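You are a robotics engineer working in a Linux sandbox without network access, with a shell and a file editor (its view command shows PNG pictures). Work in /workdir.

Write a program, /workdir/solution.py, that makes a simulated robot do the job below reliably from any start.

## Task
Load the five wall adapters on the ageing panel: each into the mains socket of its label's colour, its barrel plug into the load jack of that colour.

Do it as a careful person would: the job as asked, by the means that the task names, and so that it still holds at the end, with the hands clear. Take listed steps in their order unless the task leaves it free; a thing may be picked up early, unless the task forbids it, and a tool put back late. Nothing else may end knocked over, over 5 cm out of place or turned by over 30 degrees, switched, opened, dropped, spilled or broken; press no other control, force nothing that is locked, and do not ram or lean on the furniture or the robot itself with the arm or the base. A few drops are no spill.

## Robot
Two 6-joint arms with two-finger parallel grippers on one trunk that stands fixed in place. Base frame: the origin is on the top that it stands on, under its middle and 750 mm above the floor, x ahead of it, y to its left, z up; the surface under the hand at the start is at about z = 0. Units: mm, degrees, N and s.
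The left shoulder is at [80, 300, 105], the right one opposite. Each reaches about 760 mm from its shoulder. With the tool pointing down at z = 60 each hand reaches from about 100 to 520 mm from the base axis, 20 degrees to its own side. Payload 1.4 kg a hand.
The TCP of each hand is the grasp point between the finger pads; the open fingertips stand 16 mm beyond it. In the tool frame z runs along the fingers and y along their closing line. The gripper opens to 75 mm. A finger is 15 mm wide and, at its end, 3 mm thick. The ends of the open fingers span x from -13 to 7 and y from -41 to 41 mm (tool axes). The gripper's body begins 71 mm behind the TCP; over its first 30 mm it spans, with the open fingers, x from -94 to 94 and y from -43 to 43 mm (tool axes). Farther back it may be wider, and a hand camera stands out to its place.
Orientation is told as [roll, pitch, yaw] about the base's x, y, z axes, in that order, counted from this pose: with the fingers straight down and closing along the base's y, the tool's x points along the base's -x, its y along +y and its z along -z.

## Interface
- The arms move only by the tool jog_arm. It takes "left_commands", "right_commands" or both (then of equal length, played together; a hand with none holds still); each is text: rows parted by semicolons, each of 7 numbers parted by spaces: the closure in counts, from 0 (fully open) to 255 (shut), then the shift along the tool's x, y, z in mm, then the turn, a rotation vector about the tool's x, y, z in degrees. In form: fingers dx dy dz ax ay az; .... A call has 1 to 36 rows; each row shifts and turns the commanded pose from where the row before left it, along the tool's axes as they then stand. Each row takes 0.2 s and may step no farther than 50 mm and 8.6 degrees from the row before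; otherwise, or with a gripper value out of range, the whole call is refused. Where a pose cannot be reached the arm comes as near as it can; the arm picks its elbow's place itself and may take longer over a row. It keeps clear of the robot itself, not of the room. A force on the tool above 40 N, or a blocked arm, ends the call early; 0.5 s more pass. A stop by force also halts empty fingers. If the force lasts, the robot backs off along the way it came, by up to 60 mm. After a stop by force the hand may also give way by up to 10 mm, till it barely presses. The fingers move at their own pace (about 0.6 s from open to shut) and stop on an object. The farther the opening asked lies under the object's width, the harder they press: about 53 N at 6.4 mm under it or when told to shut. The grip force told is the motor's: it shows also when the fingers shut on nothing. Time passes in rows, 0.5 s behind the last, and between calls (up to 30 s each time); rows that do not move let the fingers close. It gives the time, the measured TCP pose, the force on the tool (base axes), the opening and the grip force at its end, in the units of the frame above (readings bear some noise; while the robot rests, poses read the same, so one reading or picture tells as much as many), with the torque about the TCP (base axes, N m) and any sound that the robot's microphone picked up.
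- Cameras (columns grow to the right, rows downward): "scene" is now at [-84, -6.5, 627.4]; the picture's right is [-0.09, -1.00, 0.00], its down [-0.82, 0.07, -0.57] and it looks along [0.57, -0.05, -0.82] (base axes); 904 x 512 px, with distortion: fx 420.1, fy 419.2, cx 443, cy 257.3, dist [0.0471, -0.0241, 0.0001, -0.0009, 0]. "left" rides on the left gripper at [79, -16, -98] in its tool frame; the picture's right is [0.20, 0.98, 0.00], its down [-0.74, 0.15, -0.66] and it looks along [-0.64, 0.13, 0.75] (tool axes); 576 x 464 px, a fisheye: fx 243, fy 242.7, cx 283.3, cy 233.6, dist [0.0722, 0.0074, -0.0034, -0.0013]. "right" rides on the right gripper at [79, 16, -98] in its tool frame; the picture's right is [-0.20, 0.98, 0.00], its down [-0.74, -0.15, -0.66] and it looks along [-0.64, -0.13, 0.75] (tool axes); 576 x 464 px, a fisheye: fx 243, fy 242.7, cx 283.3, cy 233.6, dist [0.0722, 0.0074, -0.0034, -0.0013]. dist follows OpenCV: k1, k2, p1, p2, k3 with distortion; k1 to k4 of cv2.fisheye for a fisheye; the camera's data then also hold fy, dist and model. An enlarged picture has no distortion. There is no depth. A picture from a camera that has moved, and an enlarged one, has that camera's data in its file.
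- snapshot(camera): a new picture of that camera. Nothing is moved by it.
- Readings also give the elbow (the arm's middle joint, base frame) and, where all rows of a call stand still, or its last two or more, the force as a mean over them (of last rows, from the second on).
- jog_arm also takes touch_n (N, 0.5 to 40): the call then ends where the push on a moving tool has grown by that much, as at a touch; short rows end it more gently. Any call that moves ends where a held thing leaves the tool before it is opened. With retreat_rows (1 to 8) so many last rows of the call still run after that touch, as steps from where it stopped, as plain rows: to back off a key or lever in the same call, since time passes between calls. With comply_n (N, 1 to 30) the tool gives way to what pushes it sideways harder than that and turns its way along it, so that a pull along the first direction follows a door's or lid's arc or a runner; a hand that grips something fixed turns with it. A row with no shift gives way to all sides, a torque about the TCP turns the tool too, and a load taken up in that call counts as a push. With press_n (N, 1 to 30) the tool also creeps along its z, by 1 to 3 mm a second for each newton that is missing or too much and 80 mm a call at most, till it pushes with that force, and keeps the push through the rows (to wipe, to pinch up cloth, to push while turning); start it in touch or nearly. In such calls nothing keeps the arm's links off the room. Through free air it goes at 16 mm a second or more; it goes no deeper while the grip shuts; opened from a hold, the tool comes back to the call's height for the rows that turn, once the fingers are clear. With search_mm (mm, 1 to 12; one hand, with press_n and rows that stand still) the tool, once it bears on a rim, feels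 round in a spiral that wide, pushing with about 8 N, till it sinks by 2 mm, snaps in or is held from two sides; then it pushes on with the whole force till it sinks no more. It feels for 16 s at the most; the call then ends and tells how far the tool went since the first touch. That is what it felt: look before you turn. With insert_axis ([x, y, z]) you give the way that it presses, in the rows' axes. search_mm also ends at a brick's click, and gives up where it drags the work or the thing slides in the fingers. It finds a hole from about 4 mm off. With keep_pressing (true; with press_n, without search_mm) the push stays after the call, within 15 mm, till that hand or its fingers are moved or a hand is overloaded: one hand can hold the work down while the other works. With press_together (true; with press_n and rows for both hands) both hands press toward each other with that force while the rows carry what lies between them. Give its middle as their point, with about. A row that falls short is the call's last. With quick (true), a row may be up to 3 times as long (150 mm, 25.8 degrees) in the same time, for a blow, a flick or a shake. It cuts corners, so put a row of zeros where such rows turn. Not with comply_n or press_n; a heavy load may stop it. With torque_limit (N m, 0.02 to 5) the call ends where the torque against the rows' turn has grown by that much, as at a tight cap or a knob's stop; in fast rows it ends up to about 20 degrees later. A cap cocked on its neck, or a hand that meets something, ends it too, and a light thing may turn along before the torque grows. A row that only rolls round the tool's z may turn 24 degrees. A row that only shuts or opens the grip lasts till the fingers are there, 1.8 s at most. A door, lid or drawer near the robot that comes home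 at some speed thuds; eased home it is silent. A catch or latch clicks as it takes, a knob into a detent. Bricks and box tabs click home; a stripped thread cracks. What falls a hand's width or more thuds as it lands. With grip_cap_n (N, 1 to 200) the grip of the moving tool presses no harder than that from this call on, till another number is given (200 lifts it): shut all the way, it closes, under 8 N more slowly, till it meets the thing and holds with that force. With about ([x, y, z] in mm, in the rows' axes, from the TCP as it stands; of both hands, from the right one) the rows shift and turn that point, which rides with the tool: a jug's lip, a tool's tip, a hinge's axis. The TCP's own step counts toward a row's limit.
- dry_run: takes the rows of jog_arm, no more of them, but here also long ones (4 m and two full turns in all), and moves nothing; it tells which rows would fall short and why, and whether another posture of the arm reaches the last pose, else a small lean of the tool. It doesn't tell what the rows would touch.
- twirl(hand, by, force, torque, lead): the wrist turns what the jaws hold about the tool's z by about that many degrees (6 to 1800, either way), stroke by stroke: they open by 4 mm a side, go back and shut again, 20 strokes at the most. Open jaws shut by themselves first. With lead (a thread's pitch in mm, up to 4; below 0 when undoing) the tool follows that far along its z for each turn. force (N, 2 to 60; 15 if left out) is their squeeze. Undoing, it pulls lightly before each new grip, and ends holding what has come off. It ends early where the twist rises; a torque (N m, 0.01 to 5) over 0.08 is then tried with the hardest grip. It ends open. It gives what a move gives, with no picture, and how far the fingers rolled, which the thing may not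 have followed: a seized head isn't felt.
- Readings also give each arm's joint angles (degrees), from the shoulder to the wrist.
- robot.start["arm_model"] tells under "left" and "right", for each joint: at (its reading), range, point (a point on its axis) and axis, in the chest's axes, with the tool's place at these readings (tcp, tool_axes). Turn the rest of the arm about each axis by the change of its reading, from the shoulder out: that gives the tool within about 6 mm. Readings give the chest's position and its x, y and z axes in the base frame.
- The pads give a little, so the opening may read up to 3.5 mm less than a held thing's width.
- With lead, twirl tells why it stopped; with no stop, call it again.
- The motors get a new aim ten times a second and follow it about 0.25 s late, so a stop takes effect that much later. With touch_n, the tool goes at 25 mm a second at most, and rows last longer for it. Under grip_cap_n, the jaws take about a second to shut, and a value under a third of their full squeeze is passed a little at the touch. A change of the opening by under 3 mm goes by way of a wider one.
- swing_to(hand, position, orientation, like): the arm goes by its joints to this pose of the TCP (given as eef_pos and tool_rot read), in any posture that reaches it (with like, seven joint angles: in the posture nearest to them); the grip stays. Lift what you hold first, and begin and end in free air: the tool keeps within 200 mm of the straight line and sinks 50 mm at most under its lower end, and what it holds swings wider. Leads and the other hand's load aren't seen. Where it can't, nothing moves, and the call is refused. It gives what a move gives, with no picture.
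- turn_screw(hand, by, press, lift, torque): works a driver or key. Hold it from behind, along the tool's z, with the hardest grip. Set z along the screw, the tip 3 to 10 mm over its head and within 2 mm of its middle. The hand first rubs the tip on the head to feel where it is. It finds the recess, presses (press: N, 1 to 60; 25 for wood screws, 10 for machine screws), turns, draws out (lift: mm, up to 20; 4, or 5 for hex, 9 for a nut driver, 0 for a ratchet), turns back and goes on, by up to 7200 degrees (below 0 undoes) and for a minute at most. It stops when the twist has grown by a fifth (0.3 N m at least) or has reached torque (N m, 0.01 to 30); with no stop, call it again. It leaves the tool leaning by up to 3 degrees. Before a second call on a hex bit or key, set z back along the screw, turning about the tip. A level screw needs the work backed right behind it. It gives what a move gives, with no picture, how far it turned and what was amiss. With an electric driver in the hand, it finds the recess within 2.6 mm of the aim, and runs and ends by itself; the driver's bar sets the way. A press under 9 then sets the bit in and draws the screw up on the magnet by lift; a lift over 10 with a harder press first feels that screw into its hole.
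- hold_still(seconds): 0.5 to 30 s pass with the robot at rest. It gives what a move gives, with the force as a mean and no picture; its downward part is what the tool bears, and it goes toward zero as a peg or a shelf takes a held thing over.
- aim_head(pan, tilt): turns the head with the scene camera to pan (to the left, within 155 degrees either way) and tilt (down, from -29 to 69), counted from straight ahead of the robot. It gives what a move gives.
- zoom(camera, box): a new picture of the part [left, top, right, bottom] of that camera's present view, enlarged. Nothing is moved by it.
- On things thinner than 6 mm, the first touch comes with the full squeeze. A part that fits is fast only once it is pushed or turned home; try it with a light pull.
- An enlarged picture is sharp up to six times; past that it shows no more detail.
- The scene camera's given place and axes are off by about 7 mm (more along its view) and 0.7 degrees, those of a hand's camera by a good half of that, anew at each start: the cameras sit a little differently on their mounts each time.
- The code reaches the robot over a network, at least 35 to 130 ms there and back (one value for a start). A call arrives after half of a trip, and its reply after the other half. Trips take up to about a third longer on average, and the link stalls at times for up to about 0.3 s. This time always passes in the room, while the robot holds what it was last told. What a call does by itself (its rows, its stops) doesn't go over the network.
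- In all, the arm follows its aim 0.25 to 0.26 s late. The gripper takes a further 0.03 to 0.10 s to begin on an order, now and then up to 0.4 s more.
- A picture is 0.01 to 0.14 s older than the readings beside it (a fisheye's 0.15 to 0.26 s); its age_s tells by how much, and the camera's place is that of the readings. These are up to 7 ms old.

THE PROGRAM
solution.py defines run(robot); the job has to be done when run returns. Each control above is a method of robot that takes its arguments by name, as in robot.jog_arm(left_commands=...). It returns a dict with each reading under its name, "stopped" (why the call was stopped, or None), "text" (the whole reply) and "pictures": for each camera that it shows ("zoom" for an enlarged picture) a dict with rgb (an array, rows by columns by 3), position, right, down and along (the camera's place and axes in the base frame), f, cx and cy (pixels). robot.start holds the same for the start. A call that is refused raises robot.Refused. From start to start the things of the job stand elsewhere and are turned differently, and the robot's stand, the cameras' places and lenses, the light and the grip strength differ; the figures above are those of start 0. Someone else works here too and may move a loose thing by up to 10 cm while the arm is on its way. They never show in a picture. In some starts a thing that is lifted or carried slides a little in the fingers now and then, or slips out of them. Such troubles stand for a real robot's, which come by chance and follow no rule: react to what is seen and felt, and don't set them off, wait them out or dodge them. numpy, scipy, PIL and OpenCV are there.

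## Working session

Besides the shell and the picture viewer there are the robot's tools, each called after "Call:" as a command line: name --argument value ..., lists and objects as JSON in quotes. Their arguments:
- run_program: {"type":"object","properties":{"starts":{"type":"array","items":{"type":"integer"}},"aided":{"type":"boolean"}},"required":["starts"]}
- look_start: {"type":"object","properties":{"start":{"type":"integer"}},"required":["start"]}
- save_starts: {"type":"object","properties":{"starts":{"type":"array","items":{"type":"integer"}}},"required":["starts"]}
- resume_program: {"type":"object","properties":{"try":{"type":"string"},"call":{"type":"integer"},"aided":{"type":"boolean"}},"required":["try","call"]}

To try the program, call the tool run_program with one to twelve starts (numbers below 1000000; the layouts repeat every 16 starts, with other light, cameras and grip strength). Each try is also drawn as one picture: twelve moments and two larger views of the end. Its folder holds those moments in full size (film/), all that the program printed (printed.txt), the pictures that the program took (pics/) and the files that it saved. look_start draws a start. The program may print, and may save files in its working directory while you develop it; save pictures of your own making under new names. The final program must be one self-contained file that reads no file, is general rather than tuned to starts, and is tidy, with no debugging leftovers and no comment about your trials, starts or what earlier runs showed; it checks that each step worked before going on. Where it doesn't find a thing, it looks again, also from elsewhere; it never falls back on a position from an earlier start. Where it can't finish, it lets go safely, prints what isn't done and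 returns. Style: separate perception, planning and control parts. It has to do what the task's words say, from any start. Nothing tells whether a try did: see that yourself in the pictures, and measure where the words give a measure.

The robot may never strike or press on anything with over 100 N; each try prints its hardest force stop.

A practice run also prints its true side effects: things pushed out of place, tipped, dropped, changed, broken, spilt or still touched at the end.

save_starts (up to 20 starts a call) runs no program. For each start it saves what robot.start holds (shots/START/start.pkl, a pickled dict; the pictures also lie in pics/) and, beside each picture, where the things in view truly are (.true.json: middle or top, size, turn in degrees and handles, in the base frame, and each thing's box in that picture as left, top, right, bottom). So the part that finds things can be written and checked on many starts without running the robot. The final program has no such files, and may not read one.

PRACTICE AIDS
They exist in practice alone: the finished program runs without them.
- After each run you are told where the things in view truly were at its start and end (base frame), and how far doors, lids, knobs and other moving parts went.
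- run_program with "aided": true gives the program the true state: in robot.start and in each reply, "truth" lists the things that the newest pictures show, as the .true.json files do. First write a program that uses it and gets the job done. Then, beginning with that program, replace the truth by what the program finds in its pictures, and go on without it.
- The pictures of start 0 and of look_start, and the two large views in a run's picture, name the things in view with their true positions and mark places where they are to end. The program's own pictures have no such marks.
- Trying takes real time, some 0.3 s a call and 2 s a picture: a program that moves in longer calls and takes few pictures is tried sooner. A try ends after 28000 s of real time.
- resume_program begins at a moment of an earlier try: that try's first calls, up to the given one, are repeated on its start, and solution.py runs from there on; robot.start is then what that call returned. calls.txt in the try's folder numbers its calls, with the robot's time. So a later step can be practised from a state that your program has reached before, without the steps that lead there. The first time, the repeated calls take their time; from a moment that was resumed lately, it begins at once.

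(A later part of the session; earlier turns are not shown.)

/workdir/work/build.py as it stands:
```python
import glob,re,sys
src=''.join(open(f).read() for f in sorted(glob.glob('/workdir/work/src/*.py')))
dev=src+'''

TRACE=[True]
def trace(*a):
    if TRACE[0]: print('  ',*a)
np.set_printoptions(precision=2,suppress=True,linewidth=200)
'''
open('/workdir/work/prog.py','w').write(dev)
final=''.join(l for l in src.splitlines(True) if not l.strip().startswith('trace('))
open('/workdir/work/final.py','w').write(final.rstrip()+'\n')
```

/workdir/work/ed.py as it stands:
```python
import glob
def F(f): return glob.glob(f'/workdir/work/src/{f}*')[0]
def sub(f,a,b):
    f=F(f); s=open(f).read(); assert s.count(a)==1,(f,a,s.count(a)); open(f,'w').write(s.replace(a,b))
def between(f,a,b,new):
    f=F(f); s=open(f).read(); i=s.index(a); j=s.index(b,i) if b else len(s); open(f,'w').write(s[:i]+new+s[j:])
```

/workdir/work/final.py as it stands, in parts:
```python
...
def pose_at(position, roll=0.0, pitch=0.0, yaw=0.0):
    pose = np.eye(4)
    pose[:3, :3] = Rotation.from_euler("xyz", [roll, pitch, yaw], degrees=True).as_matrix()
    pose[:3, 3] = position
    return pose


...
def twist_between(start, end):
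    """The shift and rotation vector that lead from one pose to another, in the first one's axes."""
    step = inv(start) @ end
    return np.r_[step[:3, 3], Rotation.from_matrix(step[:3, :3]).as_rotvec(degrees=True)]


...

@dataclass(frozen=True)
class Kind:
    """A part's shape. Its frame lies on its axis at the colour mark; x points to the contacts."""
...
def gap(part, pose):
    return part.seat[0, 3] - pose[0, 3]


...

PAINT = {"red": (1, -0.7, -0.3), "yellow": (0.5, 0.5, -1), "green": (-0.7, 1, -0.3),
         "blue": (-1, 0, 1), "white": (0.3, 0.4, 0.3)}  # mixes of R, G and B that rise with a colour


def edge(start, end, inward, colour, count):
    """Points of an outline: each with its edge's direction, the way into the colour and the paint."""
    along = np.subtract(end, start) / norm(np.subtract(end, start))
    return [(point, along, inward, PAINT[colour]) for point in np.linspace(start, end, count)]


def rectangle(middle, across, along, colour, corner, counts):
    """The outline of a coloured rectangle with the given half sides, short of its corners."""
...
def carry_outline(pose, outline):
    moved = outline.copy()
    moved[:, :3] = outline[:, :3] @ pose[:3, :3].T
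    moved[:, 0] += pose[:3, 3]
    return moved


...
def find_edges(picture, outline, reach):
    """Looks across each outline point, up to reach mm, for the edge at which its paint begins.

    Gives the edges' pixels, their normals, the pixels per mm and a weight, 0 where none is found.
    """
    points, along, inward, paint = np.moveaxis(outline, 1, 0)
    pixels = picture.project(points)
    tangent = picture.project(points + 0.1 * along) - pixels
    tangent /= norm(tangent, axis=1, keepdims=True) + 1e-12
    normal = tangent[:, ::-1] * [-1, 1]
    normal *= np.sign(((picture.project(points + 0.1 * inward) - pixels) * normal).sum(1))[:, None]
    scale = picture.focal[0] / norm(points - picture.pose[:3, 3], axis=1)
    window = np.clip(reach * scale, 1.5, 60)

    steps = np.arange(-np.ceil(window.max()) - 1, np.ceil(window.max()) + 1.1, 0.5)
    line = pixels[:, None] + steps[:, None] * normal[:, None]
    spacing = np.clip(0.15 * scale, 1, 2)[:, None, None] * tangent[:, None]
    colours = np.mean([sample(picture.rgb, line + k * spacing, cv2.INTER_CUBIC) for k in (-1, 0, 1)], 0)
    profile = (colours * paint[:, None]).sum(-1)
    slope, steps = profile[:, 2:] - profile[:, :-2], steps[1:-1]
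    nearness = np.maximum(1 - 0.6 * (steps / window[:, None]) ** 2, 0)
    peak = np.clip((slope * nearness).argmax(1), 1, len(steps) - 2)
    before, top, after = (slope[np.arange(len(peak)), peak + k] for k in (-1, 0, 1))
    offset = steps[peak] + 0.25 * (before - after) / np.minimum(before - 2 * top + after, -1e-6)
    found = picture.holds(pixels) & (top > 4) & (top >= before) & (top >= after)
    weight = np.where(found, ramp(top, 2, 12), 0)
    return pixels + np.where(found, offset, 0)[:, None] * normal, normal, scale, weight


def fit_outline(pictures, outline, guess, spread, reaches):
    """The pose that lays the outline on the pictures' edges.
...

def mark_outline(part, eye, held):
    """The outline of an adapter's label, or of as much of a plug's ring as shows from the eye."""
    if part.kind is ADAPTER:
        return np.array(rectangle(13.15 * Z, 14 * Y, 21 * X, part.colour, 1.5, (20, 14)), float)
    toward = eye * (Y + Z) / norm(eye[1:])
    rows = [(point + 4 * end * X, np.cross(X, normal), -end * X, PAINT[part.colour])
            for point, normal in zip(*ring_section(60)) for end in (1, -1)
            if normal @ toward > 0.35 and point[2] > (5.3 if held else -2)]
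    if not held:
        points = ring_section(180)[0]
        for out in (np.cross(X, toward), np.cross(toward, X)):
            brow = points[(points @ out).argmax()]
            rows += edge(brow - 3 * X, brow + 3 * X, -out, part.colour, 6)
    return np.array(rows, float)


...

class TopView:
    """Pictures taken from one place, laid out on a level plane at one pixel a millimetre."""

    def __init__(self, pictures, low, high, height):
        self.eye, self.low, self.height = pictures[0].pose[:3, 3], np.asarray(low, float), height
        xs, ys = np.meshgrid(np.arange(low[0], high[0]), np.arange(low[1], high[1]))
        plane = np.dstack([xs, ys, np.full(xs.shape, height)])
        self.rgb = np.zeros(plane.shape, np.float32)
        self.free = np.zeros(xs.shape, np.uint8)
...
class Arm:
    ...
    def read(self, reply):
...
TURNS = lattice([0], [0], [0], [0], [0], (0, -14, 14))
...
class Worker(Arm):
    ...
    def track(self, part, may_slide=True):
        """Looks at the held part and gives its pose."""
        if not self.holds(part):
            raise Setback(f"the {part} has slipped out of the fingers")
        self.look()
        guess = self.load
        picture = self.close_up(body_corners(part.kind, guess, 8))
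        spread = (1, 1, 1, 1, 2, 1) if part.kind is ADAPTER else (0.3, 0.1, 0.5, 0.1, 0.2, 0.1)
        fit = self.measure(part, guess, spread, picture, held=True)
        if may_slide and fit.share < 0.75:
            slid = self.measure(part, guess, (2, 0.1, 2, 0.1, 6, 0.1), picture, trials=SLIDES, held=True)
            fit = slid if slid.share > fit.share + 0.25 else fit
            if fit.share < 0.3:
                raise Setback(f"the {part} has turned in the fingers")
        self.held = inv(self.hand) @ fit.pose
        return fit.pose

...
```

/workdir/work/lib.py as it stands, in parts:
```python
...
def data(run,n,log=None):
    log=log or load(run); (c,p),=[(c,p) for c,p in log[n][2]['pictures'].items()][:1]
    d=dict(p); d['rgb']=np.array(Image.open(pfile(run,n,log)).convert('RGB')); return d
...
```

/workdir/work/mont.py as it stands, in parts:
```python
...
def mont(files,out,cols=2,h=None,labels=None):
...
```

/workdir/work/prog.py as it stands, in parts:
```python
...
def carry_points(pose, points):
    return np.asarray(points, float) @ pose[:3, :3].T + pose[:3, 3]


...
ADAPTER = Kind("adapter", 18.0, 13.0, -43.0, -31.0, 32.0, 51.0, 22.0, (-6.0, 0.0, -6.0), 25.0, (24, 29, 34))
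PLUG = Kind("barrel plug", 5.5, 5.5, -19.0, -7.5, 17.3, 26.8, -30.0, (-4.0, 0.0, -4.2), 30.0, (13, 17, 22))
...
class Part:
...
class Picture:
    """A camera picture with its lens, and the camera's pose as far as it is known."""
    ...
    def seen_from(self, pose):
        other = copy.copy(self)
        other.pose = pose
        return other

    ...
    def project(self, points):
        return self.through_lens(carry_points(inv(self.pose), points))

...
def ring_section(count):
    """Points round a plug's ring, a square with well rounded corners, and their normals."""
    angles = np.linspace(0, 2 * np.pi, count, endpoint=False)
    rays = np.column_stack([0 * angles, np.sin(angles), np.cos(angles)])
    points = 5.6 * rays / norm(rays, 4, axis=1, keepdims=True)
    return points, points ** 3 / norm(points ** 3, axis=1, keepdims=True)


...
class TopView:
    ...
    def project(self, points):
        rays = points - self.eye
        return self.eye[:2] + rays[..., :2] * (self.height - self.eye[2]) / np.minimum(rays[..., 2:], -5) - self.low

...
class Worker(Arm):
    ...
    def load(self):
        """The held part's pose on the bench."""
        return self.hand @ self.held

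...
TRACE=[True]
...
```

```bash
cd /workdir/work && cat > recs.py <<'E'
from prog import *; from lib import *; import prog, mont, os
TRACE[0]=False
def measures(run):
    """(call, part, guess, pose, spread, options, picture maker)"""
    log=load(run); z=None
    for n,l in enumerate(log):
        for k in l[2].get('kept',[]):
            if k[0]=='zoom': z=(n,k)
            if k[0]=='measure':
                part=Part(k[1],ADAPTER if k[2]=='adapter' else PLUG)
                yield z[0],part,k[3],k[4],k[5],k[6],(lambda z=z:Picture(data(run,z[0],log),z[1][2]).seen_from(z[1][1]))
def draw(p,pose,sets,half=38,size=460):
    c=p.project(pose[:3,3]); s=p.focal[0]/norm(pose[:3,3]-p.pose[:3,3]); k=size/(2*half*s)
    M=np.array([[k,0,size/2-k*c[0]],[0,k,size/2-k*c[1]]])
    im=cv2.warpAffine(bgr((np.maximum(p.rgb,0)/255)**.6*255),M,(size,size),flags=cv2.INTER_CUBIC)
    for pts,col in sets:
        for u in p.project(carry_points(pose,pts)): cv2.circle(im,tuple((M@np.r_[u,1]).round().astype(int)),1,col,-1)
    return im
def show(ims,lab,cols=4):
    if os.path.exists('a.png'): os.remove('a.png')
    mont.mont(ims,'a.png',cols,None,lab)
E
cat > /tmp/v.py <<'E'
from recs import *
ims=[];lab=[]
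def sil(eye):
    toward=eye*(Y+Z)/norm(eye[1:]); pts=ring_section(180)[0]; out=[]
    for o in (np.cross(X,toward),np.cross(toward,X)):
        b=pts[(pts@o).argmax()]
        out+=[b*5.5/5.6+x*X for x in (6,9,12,14.5,17.3,-7.5)]+[2.75*o+x*X for x in(20,23,26.8)]+[r*o+x*X for x,r in((-9,4),(-14,3.2),(-19,2.5),(-25,1.75))]
    return np.array(out)
for run,sel in (('014_start7',('white','blue')),('013_start3',('green',))):
    c={}
    for n,part,g,pose,sp,op,pic in measures(run):
        if part.kind is PLUG and part.colour in sel and not op.get('held'):
            c.setdefault(part.colour,[]).append((n,pose,pic))
    for col,v in c.items():
        seen=set(); v=[x for x in v if x[0] not in seen and not seen.add(x[0])]
        for n,pose,pic in (v[-4:] if len(v)>3 else v+v[-1:]):
            p=pic(); ims.append(draw(p,pose,[(sil((inv(pose)@p.pose)[:3,3]),(0,255,0))])); lab.append(f'{run} {n}')
show(ims,lab)
E
PYTHONPATH=. python3 /tmp/v.py
```

```text
Traceback (most recent call last):
  File "/tmp/v.py", line 1, in <module>
    from recs import *
  File "/workdir/work/recs.py", line 1, in <module>
    from prog import *; from lib import *; import prog, mont, os
    ^^^^^^^^^^^^^^^^^^
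  File "/workdir/work/prog.py", line 14, in <module>
    import cv2
ModuleNotFoundError: No module named 'cv2'
```

View /workdir/work/a.png

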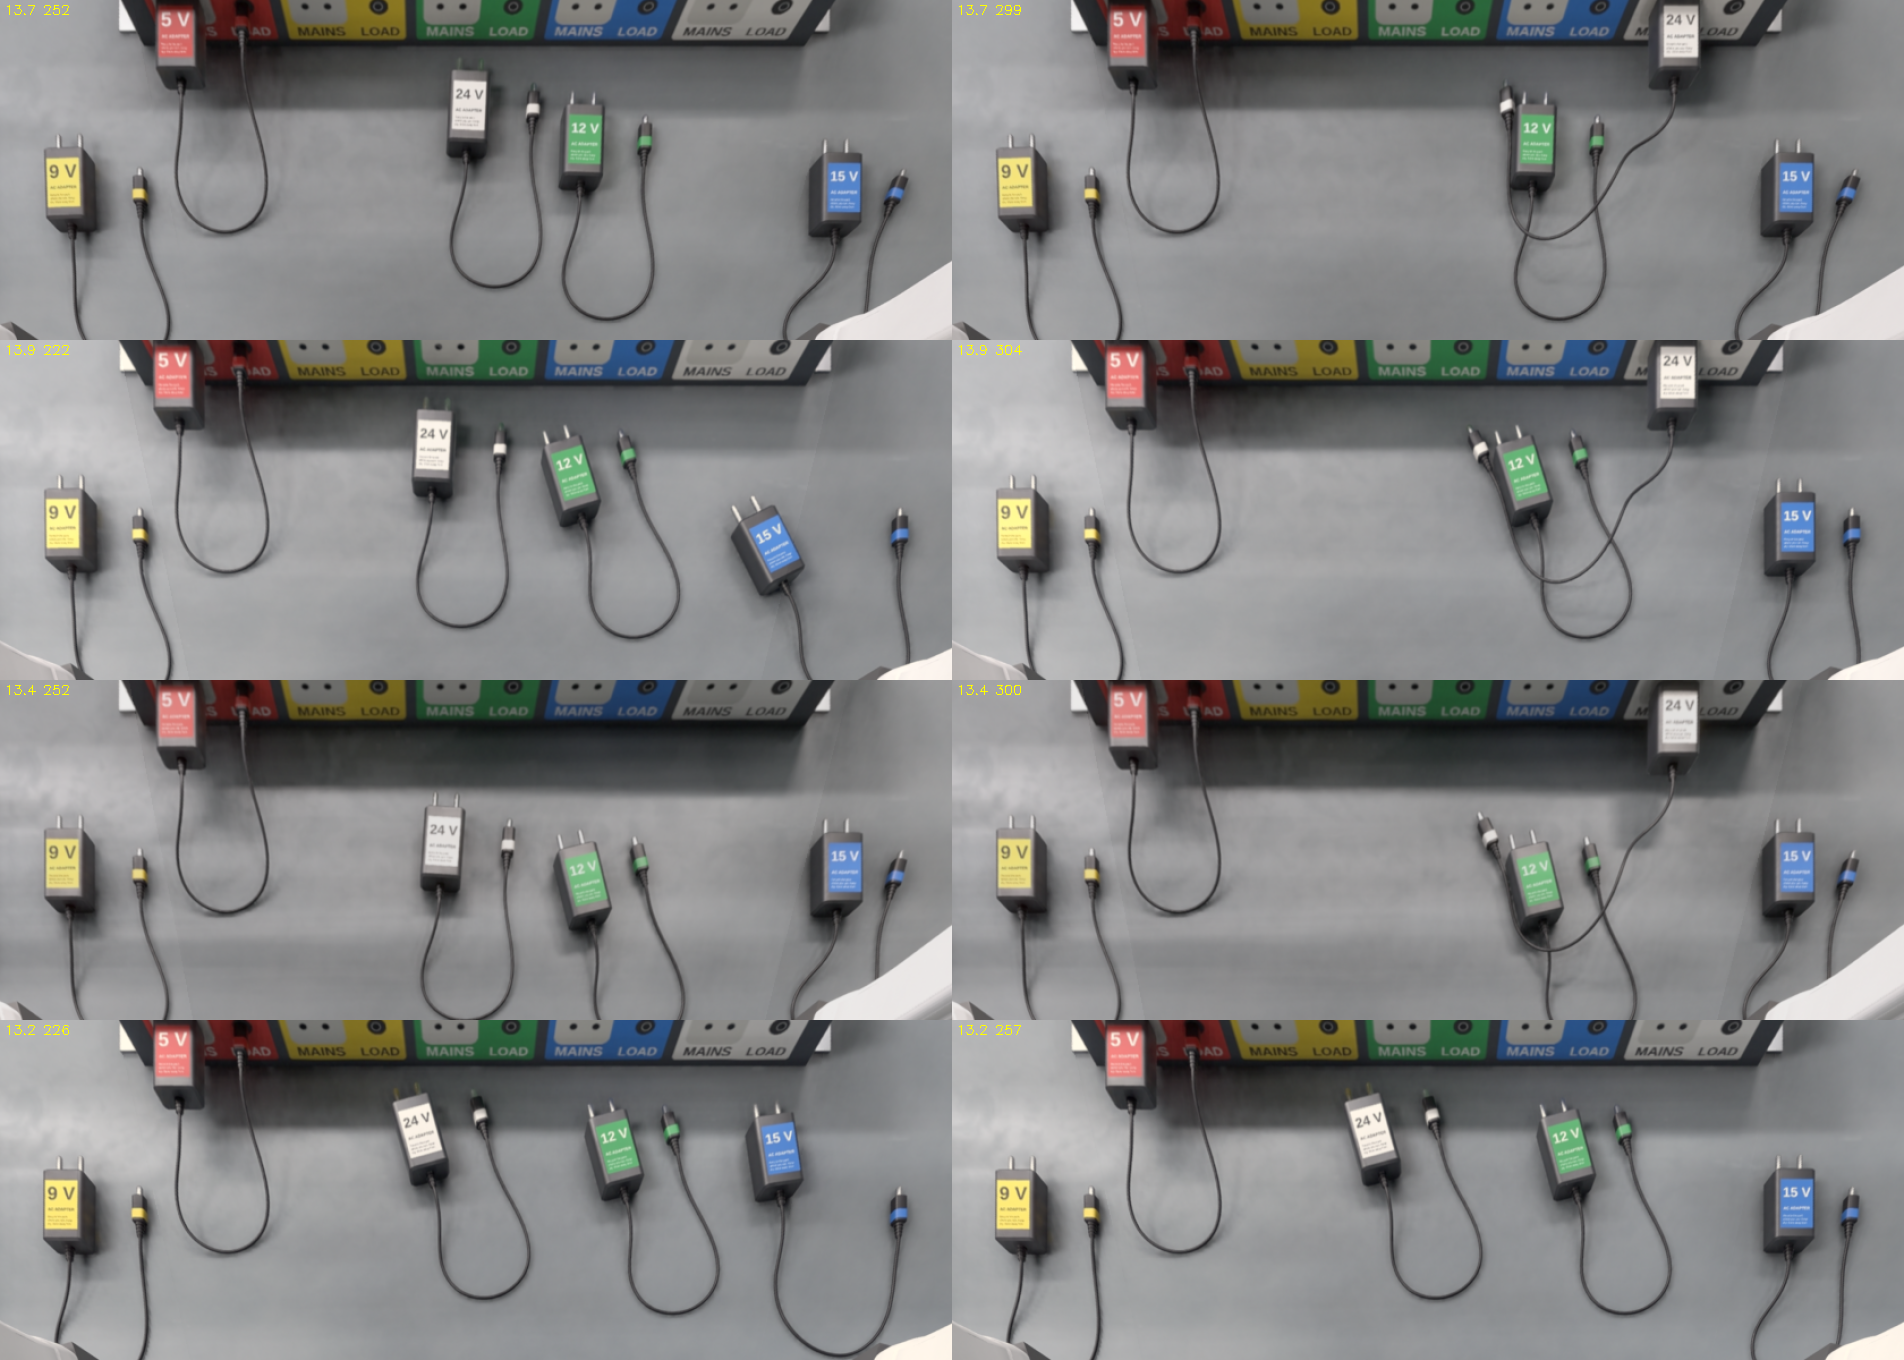

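```bash
cd /workdir/work && rm a.png; python3 - < /tmp/v.py && ls -la a.png
```

```text
-rw-r--r-- 1 agent agent 1580709 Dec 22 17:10 a.png
```

View /workdir/work/a.png

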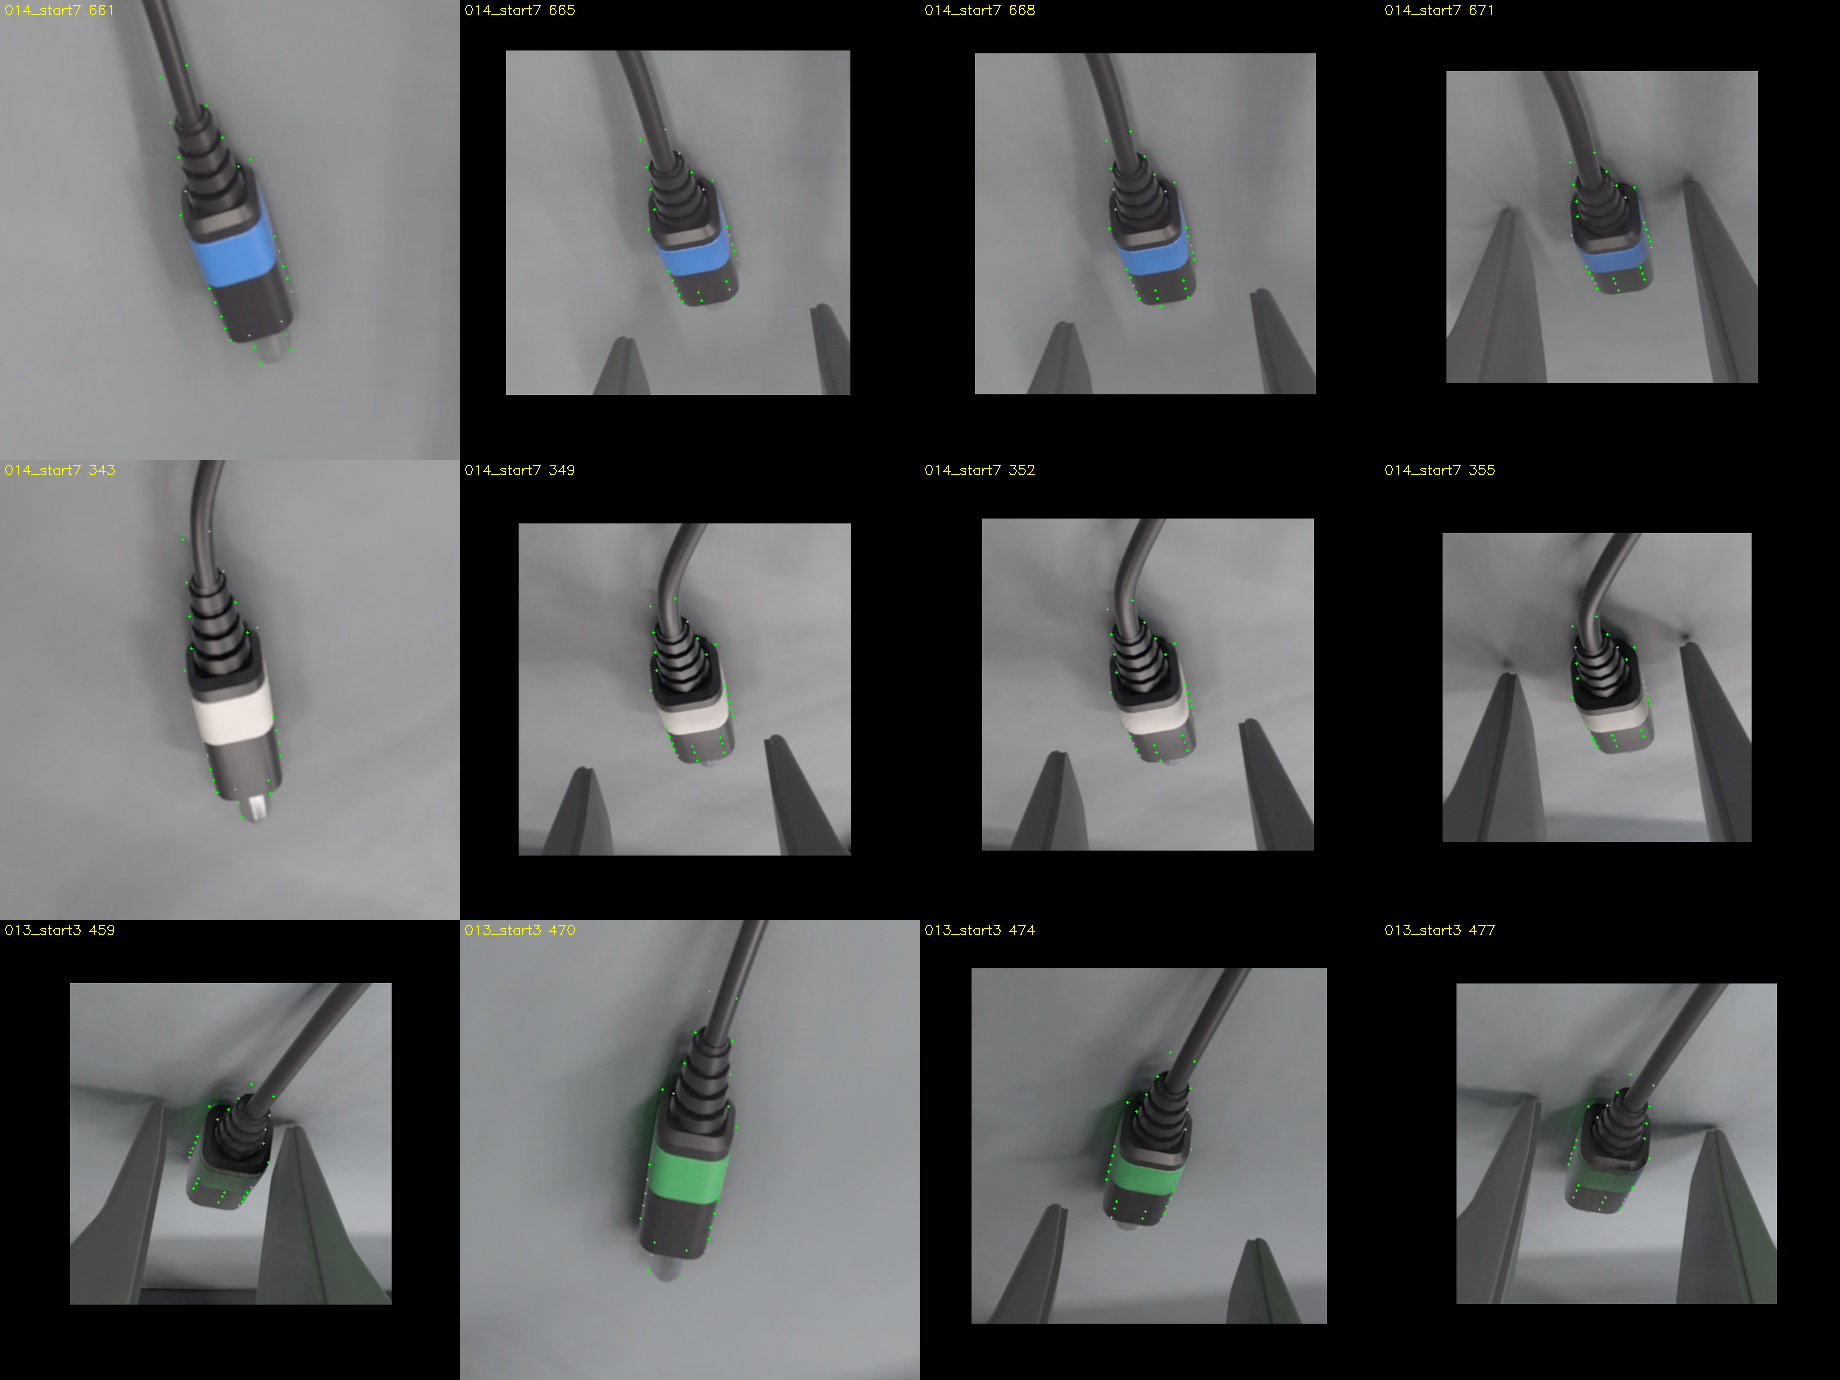

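```bash
cd /workdir/work && python3 - <<'E'
from ed import *
sub('b_', '''PAINT = {"red": (1, -0.7, -0.3), "yellow": (0.5, 0.5, -1), "green": (-0.7, 1, -0.3),
         "blue": (-1, 0, 1), "white": (0.3, 0.4, 0.3)}  # mixes of R, G and B that rise with a colour
''', '''# Mixes of R, G and B that rise with a colour.
PAINT = {"red": (1, -0.7, -0.3), "yellow": (0.5, 0.5, -1), "green": (-0.7, 1, -0.3), "blue": (-1, 0, 1),
         "white": (0.3, 0.4, 0.3), "black": (-0.3, -0.4, -0.3)}
''')
between('c_', 'def mark_outline', 'class TopView', '''def plug_outline(colour, eye, setting):
    """As much of a plug's ring as shows from the eye, and of a lying plug also its dark body."""
    toward = eye * (Y + Z) / norm(eye[1:])
    arc = [(point, np.cross(X, normal)) for point, normal in zip(*ring_section(60))
           if normal @ toward > 0.35 and point[2] > (5.3 if setting == "held" else -2)]
    rows = [(point + 4 * end * X, along, -end * X, PAINT[colour]) for point, along in arc for end in (1, -1)]
    if setting == "lying":
        rows += [(0.98 * point + FRONT[0] * X, along, -X, PAINT["black"]) for point, along in arc]
    points = ring_section(180)[0]
    for out in (np.cross(X, toward), np.cross(toward, X)):
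        brow = points[(points @ out).argmax()]
        if setting != "held":
            rows += edge(brow - 3 * X, brow + 3 * X, -out, colour, 6)
        if setting == "lying":
            rows += edge(0.98 * brow + 6 * X, 0.98 * brow + 14 * X, -out, "black", 12)
    return rows


FRONT = [14.5]


def part_outline(part, eye, setting):
    """The outline by which a part is measured when it is "lying", "held" or "seated"."""
    if part.kind is PLUG:
        return np.array(plug_outline(part.colour, eye, setting), float)
    return np.array(rectangle(13.15 * Z, 14 * Y, 21 * X, part.colour, 1.5, (20, 14)), float)


def fit_part(picture, part, guess, spread, trials=np.zeros((1, 6)), setting="lying"):
    """The best fit of the part's outline, begun from the guess as changed by each of the trial twists."""
    reaches = (3, 2, 1) if part.kind is ADAPTER else (1.2, 0.8) if setting == "held" else (2.5, 1.5, 1)
    starts = [guess @ pose_at(trial[:3], *trial[3:]) for trial in trials]
    fits = [fit_outline([picture], part_outline(part, (inv(start) @ picture.pose)[:3, 3], setting), start, spread, reaches)
            for start in starts]
    return max(fits, key=lambda fit: fit.share - 0.004 * min(norm(twist_between(guess, fit.pose)), 20))


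def pose_in_socket(picture, part):
    """The pose of a part that sits in its socket, home or not; None if it doesn't show there."""
    trials = np.outer(-np.arange(0, part.kind.depth, 4), np.eye(6)[0])
    fit = fit_part(picture, part, part.seat, (3, 0.5, 0.1, 2, 0.5, 0.5), trials, "seated")
    trace("in socket", str(part), round(gap(part, fit.pose), 1), round(fit.share, 2))
    return fit.pose if fit.share > 0.35 else None


''')
import re
f=F('g_'); s=open(f).read(); open(f,'w').write(s.replace('held=True','setting="held"'))
E
python3 build.py; cat > t_pl3.py <<'E'
from recs import *; import sys
R=[]
for run in ('014_start7','014_start9','013_start3','013_start2','013_start4'):
    seen=set()
    for n,part,g,pose,sp,op,pic in measures(run):
        if part.kind is PLUG and not op.get('held') and n not in seen: seen.add(n); R.append((run,n,part,g,pose,sp,pic()))
print(len(R))
for fr in (14,14.5,15,15.5,16):
    FRONT[0]=fr; S={}
    for run,n,part,g,pose,sp,p in R:
        f=fit_part(p,part,pose,sp); h=p.pose[2,3]; S.setdefault(0 if sp[0]==4 else 1 if h>85 else 2,[]).append(f.share)
    print(fr,*[(k,len(v),np.percentile(v,[5,25,50])) for k,v in S.items()])
E
python3 t_pl3.py
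```

```text
161
14 (0, 46, array([0.55, 0.6 , 0.64])) (1, 28, array([0.56, 0.62, 0.66])) (2, 87, array([0.45, 0.65, 0.69]))
14.5 (0, 46, array([0.53, 0.59, 0.63])) (1, 28, array([0.6 , 0.65, 0.73])) (2, 87, array([0.5 , 0.74, 0.77]))
15 (0, 46, array([0.59, 0.64, 0.69])) (1, 28, array([0.55, 0.75, 0.81])) (2, 87, array([0.55, 0.75, 0.8 ]))
15.5 (0, 46, array([0.6 , 0.76, 0.81])) (1, 28, array([0.53, 0.8 , 0.83])) (2, 87, array([0.55, 0.76, 0.81]))
16 (0, 46, array([0.7 , 0.79, 0.83])) (1, 28, array([0.53, 0.8 , 0.85])) (2, 87, array([0.58, 0.76, 0.81]))
```

```bash
cd /workdir/work && cat > /tmp/v.py <<'E'
from recs import *; import sys
R=[]
for run in ('014_start7','013_start3','013_start2'):
    seen=set()
    for n,part,g,pose,sp,op,pic in measures(run):
        if part.kind is PLUG and not op.get('held') and n not in seen: seen.add(n); R.append((run,n,part,g,pose,sp,pic()))
FRONT[0]=16
# residual (mm inward) by group
G={}
for run,n,part,g,pose,sp,p in R:
    f=fit_part(p,part,pose,sp); o=part_outline(part,(inv(f.pose)@p.pose)[:3,3],'lying'); w=carry_outline(f.pose,o)
    e,nr,sc,wt=find_edges(p,w,1); d=((e-p.project(w[:,0]))*nr).sum(1)/sc
    k=0 if sp[0]==4 else 1 if p.pose[2,3]>70 else 2
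    for r,x,t in zip(o,d,wt):
        name=('side ring' if abs(r[0][0])<3.5 else 'side body') if abs(r[2][0])<.1 else f'arc {r[0][0]:.0f} '+('top' if r[0][2]>5.2 else 'corner')
        G.setdefault((name,k),[]).append(x if t>0 else np.nan)
for k in sorted(G): v=np.array(G[k]); print(k,len(v),round(np.isnan(v).mean(),2),np.nanpercentile(v,[10,25,50,75,90]))
E
python3 - < /tmp/v.py
```

```text
('arc -4 corner', 0) 136 0.07 [-0.21 -0.14 -0.09 -0.05 -0.02]
('arc -4 corner', 1) 183 0.03 [-0.18 -0.12 -0.07 -0.03 -0.01]
('arc -4 corner', 2) 213 0.23 [-0.16 -0.1  -0.04 -0.    0.05]
('arc -4 top', 0) 338 0.05 [-0.01  0.02  0.03  0.05  0.08]
('arc -4 top', 1) 403 0.02 [-0.02  0.01  0.03  0.05  0.06]
('arc -4 top', 2) 455 0.12 [-0.07 -0.02  0.01  0.05  0.09]
('arc 16 corner', 0) 188 0.07 [-0.06 -0.03  0.01  0.05  0.07]
('arc 16 corner', 1) 245 0.03 [-0.03 -0.01  0.02  0.05  0.06]
('arc 16 corner', 2) 283 0.08 [-0.16 -0.07 -0.01  0.06  0.15]
('arc 16 top', 0) 286 0.16 [-0.07 -0.05 -0.02 -0.    0.01]
('arc 16 top', 1) 341 0.03 [-0.05 -0.04 -0.02  0.    0.01]
('arc 16 top', 2) 385 0.08 [-0.11 -0.04 -0.    0.02  0.1 ]
('arc 4 corner', 0) 136 0.03 [-0.02  0.    0.04  0.07  0.09]
('arc 4 corner', 1) 183 0.04 [-0.03 -0.    0.03  0.05  0.08]
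('arc 4 corner', 2) 213 0.22 [-0.08 -0.04  0.01  0.05  0.1 ]
('arc 4 top', 0) 338 0.05 [-0.03 -0.    0.02  0.05  0.07]
('arc 4 top', 1) 403 0.02 [-0.04 -0.02  0.01  0.03  0.05]
('arc 4 top', 2) 455 0.08 [-0.09 -0.03  0.01  0.04  0.1 ]
('side body', 0) 624 0.31 [-0.02 -0.    0.02  0.07  0.17]
('side body', 1) 744 0.45 [-0.06 -0.02 -0.01  0.01  0.11]
('side body', 2) 840 0.28 [-0.06 -0.02  0.01  0.25  0.59]
('side ring', 0) 312 0.25 [-0.18 -0.1  -0.06 -0.02  0.  ]
('side ring', 1) 372 0.2 [-0.11 -0.07 -0.04 -0.01  0.  ]
('side ring', 2) 420 0.51 [-0.28 -0.11 -0.04 -0.01  0.02]
```

```bash
cd /workdir/work && python3 - <<'E'
from ed import *
sub('c_','FRONT = [14.5]\n\n\n','')
sub('c_','FRONT[0]','16')
sub('b_','''    steps = np.arange(-np.ceil(window.max()) - 1, np.ceil(window.max()) + 1.1, 0.5)
''','''    blur = int(np.clip(np.median(scale) / KK[0], 1, KK[1]))  # in half pixels: close-ups have wider edges
    last = 2 * np.ceil(window.max()) + blur + 1
    steps = np.arange(-last, last + 1) / 2
''')
sub('b_','''    slope, steps = profile[:, 2:] - profile[:, :-2], steps[1:-1]
''','''    slope, steps = profile[:, 2 * blur:] - profile[:, :-2 * blur], steps[blur:-blur]
''')
sub('b_','''@dataclass
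class Fit''','''KK=[2.5,1]
@dataclass
class Fit''')
E
python3 build.py; cat > t_pl3.py <<'E'
from recs import *; import sys
R=[]
for run in ('014_start7','014_start9','013_start3','013_start2','013_start5'):
    seen=set()
    for n,part,g,pose,sp,op,pic in measures(run):
        if part.kind is PLUG and not op.get('held') and n not in seen: seen.add(n); R.append((run,n,part,g,pose,sp,pic()))
print(len(R),np.percentile([r[-1].focal[0]/norm(r[-1].pose[:3,3]-r[4][:3,3]) for r in R],[0,25,50,100]))
for kk in ((2.5,1),(2.5,2),(2,3),(1.5,4)):
    KK[:]=kk; S={}
    for run,n,part,g,pose,sp,p in R:
        f=fit_part(p,part,pose,sp); h=p.pose[2,3]; S.setdefault(0 if sp[0]==4 else 1 if h>70 else 2,[]).append(f.share)
        if sp[0]==4:
            S.setdefault('flip',[]).append(fit_part(p,part,pose@pose_at([0,0,0],yaw=180),sp,TURNS).share)
            S.setdefault('none',[]).append(fit_part(p,part,pose@pose_at([0,16,0]),sp,TURNS).share)
    print(kk,*[(k,np.percentile(v,[0,5,50] if k in(0,1,2) else [50,95,100])) for k,v in S.items()])
E
python3 t_pl3.py | sed 's/array//g'
```

```text
147 [ 6.1   6.85 10.1  11.38]
(2.5, 1) (0, ([0.7 , 0.73, 0.83])) ('flip', ([0.55, 0.61, 0.62])) ('none', ([0.07, 0.12, 0.16])) (1, ([0.62, 0.74, 0.85])) (2, ([0.08, 0.51, 0.77]))
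(2.5, 2) (0, ([0.71, 0.75, 0.84])) ('flip', ([0.57, 0.61, 0.62])) ('none', ([0.06, 0.12, 0.14])) (1, ([0.63, 0.77, 0.85])) (2, ([0.06, 0.56, 0.81]))
(2, 3) (0, ([0.72, 0.74, 0.83])) ('flip', ([0.57, 0.63, 0.68])) ('none', ([0.01, 0.1 , 0.11])) (1, ([0.71, 0.77, 0.84])) (2, ([0.08, 0.63, 0.8 ]))
(1.5, 4) (0, ([0.66, 0.67, 0.79])) ('flip', ([0.55, 0.63, 0.66])) ('none', ([0. , 0.1, 0.1])) (1, ([0.69, 0.76, 0.83])) (2, ([0.06, 0.61, 0.8 ]))
```

```bash
cd /workdir/work && python3 - <<'E'
from ed import *
sub('b_','''    blur = int(np.clip(np.median(scale) / KK[0], 1, KK[1]))  # in half pixels: close-ups have wider edges
    last = 2 * np.ceil(window.max()) + blur + 1
    steps = np.arange(-last, last + 1) / 2
''','''    steps = np.arange(-np.ceil(window.max()) - 1, np.ceil(window.max()) + 1.1, 0.5)
''')
sub('b_','''    slope, steps = profile[:, 2 * blur:] - profile[:, :-2 * blur], steps[blur:-blur]
''','''    slope, steps = profile[:, 2:] - profile[:, :-2], steps[1:-1]
''')
sub('b_','KK=[2.5,1]\n','')
E
python3 build.py; grep -h "in socket" ../runs/01[34]*/trace.txt | awk '{k=$4" "$5; n[k]++; s=$NF; if(!(k in m)||s<m[k])m[k]=s; if(s<0.6)l[k]++} END{for(k in n)print k,n[k],m[k],l[k]}' | sort; grep "in socket" ../runs/01[34]*/trace.txt | awk '$NF<0.6 || $(NF-1)>1.0 || $(NF-1)<-1.0' | cut -c9- ; grep -B8 "PRINT.*stayed" ../runs/013_start[46]/trace.txt | cut -c9-150 | grep -v "fix\|look\|sag"
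```

```text
blue adapter 18 0.96 
blue barrel 18 0.46 2
green adapter 19 0.96 
green barrel 19 0.52 5
red adapter 19 0.97 
red barrel 19 0.44 1
white adapter 23 0.91 
white barrel 22 0.14 6
yellow adapter 18 0.97 
yellow barrel 18 0.46 2
013_start2/trace.txt:[650] in socket green barrel plug -0.2 0.58
013_start4/trace.txt:[295] in socket white adapter 4.6 0.97
013_start4/trace.txt:[305] in socket white adapter 3.8 1.0
013_start4/trace.txt:[747] in socket yellow barrel plug -0.5 0.46
013_start4/trace.txt:[747] in socket red barrel plug -0.1 0.44
013_start5/trace.txt:[661] in socket green barrel plug -0.2 0.52
013_start6/trace.txt:[328] in socket white adapter 1.5 1.0
013_start6/trace.txt:[340] in socket white adapter 1.4 1.0
013_start6/trace.txt:[1011] in socket green barrel plug -0.1 0.58
013_start7/trace.txt:[436] in socket white barrel plug 5.9 0.14
013_start9/trace.txt:[669] in socket white barrel plug 6.1 0.18
013_start9/trace.txt:[758] in socket white barrel plug 6.1 0.16
013_start9/trace.txt:[1316] in socket white barrel plug 8.4 0.21
013_start9/trace.txt:[1325] in socket white barrel plug 8.8 0.19
013_start9/trace.txt:[1330] in socket white barrel plug 5.4 0.19
013_start9/trace.txt:[1367] in socket green barrel plug -0.3 0.56
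013_start9/trace.txt:[1367] in socket blue barrel plug -0.4 0.46
013_start9/trace.txt:[1367] in socket yellow barrel plug 0.2 0.58
014_start7/trace.txt:[698] in socket green barrel plug -0.4 0.58
014_start9/trace.txt:[716] in socket blue barrel plug -1.2 0.9
014_start9/trace.txt:[720] in socket blue barrel plug -0.6 0.58
013_start4/trace.txt-[287] GAP 10.46
013_start4/trace.txt-[290] measure 0.68 [-31.97 -205.32 41.44] [-0.42 3.76 -1.11] [-4. -0.12 -0.39 -0.31 5.38 -0.72]
013_start4/trace.txt-[290] GAP -0.03 24 False [0.03 0.68 -0.56 -0.38 3.76 -1.09]
013_start4/trace.txt-[295] in socket white adapter 4.6 0.97
013_start4/trace.txt:[295] PRINT Setback: the white adapter hasn't stayed home.

013_start6/trace.txt-[322] TEXT ['heard: snap', 'stopped in row 11 (right hand): the arm was blocked; the commanded pose is now the measured o
013_start6/trace.txt-[324] measure 1.0 [-33.1 -204.61 41.33] [-0.12 -1.33 -1.63] [0.05 -0.01 -0.02 -0.02 0.01 0.01]
013_start6/trace.txt-[324] GAP 1.1 24 True [-1.1 1.39 -0.67 -0.14 -1.33 -1.63]
013_start6/trace.txt-[328] in socket white adapter 1.5 1.0
013_start6/trace.txt:[328] PRINT Setback: the white adapter hasn't stayed home.
```

```bash
cd /workdir/work && cat > tr.py <<'E'
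import sys; from lib import *
run=glob.glob('/workdir/runs/%03d_start%s'%(int(sys.argv[1].split('.')[0]),sys.argv[1].split('.')[1]))[0].split('/')[-1]; log=load(run); last=None
for n in range(int(sys.argv[3]),min(len(log),int(sys.argv[4])+1)):
    for t in log[n][2].get('truth') or []:
        if all(w in t['name'] for w in sys.argv[2].split(',')) and 'lead' not in t['name']:
            v=(np.round(t['centre'],1).tolist(),round(t['yaw'],1))
            if v!=last: print(n,*v,end='; ')
            last=v
print()
E
python3 tr.py 13.4 white,wall 280 330; python3 tr.py 13.6 white,wall 285 365;  sed -n '/^\[263\] MOVE/,/^\[328\] PRINT/p' ../runs/013_start6/trace.txt | grep "GAP\|tip\|TEXT" | cut -c1-110; sed -n '/^\[254\] MOVE/,/^\[328\] MOVE/p' ../runs/013_start4/trace.txt | grep "GAP\|tip\|TEXT"| cut -c1-110; grep -h "GAP.*\(True\|False\)" ../runs/01[34]*/trace.txt | awk '{k=$4" "$5; n[k]++; g[k]=g[k]" "sprintf("%.1f",$3)} END{for(k in n)print k,n[k],(n[k]<30?g[k]:"")}' | sort -n
```

```text
280 [364.0, -257.0, 40.0] -90.0; 282 [366.0, -256.0, 42.0] -90.0; 285 [379.0, -257.0, 44.0] -90.0; 288 [393.0, -256.0, 42.0] -90.0; 292 [393.0, -256.0, 41.0] -90.0; 316 [397.0, -256.0, 41.0] -91.0; 
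285 [370.0, -257.0, 35.0] -90.0; 288 [371.0, -258.0, 39.0] -91.0; 291 [370.0, -257.0, 39.0] -91.0; 294 [372.0, -256.0, 41.0] -91.0; 297 [384.0, -254.0, 45.0] -92.0; 300 [390.0, -254.0, 45.0] -92.0; 303 [390.0, -255.0, 45.0] -92.0; 309 [390.0, -255.0, 44.0] -92.0; 310 [390.0, -255.0, 43.0] -92.0; 311 [392.0, -255.0, 43.0] -92.0; 317 [393.0, -255.0, 43.0] -92.0; 320 [387.0, -255.0, 43.0] -92.0; 321 [387.0, -255.0, 42.0] -92.0; 322 [396.0, -255.0, 41.0] -92.0; 325 [396.0, -255.0, 41.0] -91.0; 348 [396.0, -255.0, 42.0] -92.0; 351 [397.0, -255.0, 41.0] -92.0; 354 [397.0, -255.0, 42.0] -92.0; 
[287] tip [-1.24 0.3 -5.23 0.51 -0.84 1.03]
[290] tip [-0.72 -1.05 -2.28 0.06 0.42 0.11]
[293] tip [-0.79 -0.51 -2.01 -0.04 0.28 -0.24]
[296] tip [0.1 1.56 0.43 0.36 0.19 0.85]
[299] GAP 13.07
[300] TEXT ['stopped in row 9 (right hand): the arm was blocked; the commanded pose is now the measured one']
[302] GAP 7.55 24 False [-7.55 2.26 3.81 -0.26 4.18 -2.36]
[303] TEXT ['stopped in row 10 (right hand): the arm was blocked; the commanded pose is now the measured one']
[305] GAP 7.33 29 False [-7.33 2.04 3.89 -0.14 4.34 -2.26]
[306] TEXT ['stopped in row 10 (right hand): the arm was blocked; the commanded pose is now the measured one']
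[308] GAP 7.02 34 False [-7.02 1.97 3.69 -0.12 4.28 -2.17]
[311] TEXT ['stopped in row 11 (right hand): the arm was blocked; the commanded pose is now the measured one']
[313] GAP 5.25 24 False [-5.25 1.72 1.89 -0.21 1.79 -1.9 ]
[314] TEXT ['stopped in row 10 (right hand): the arm was blocked; the commanded pose is now the measured one']
[316] GAP 5.0 29 False [-5. 1.49 1.78 -0.13 1.79 -1.85]
[317] TEXT ['stopped in row 10 (right hand): the arm was blocked; the commanded pose is now the measured one']
[319] GAP 4.59 34 False [-4.59 1.4 1.75 -0.1 1.73 -1.74]
[322] TEXT ['heard: snap', 'stopped in row 11 (right hand): the arm was blocked; the commanded pose is now the
[324] GAP 1.1 24 True [-1.1 1.39 -0.67 -0.14 -1.33 -1.63]
[278] tip [-1.68 -1.2 -4.14 -0.2 1.31 -0.08]
[281] tip [-2.1 -0.33 -3. -0.06 0.4 0.01]
[284] tip [-0.43 0.61 -0.1 -0.07 0.2 0.14]
[287] GAP 10.46
[290] GAP -0.03 24 False [0.03 0.68 -0.56 -0.38 3.76 -1.09]
[316] TEXT ['heard: snap']
[318] GAP 0.29 24 True [-0.29 0.53 -0.57 -0.09 -1.26 -0.48]
13 False 4  2.1 2.5 2.5 1.6
13 True 46 
17 False 4  3.5 2.1 2.5 -0.6
17 True 1  2.5
22 False 3  2.0 2.0 2.4
22 True 1  2.6
24 False 5  -0.0 4.6 7.5 5.2 0.6
24 True 47 
29 False 2  7.3 5.0
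29 True 1  0.3
34 False 2  7.0 4.6
```

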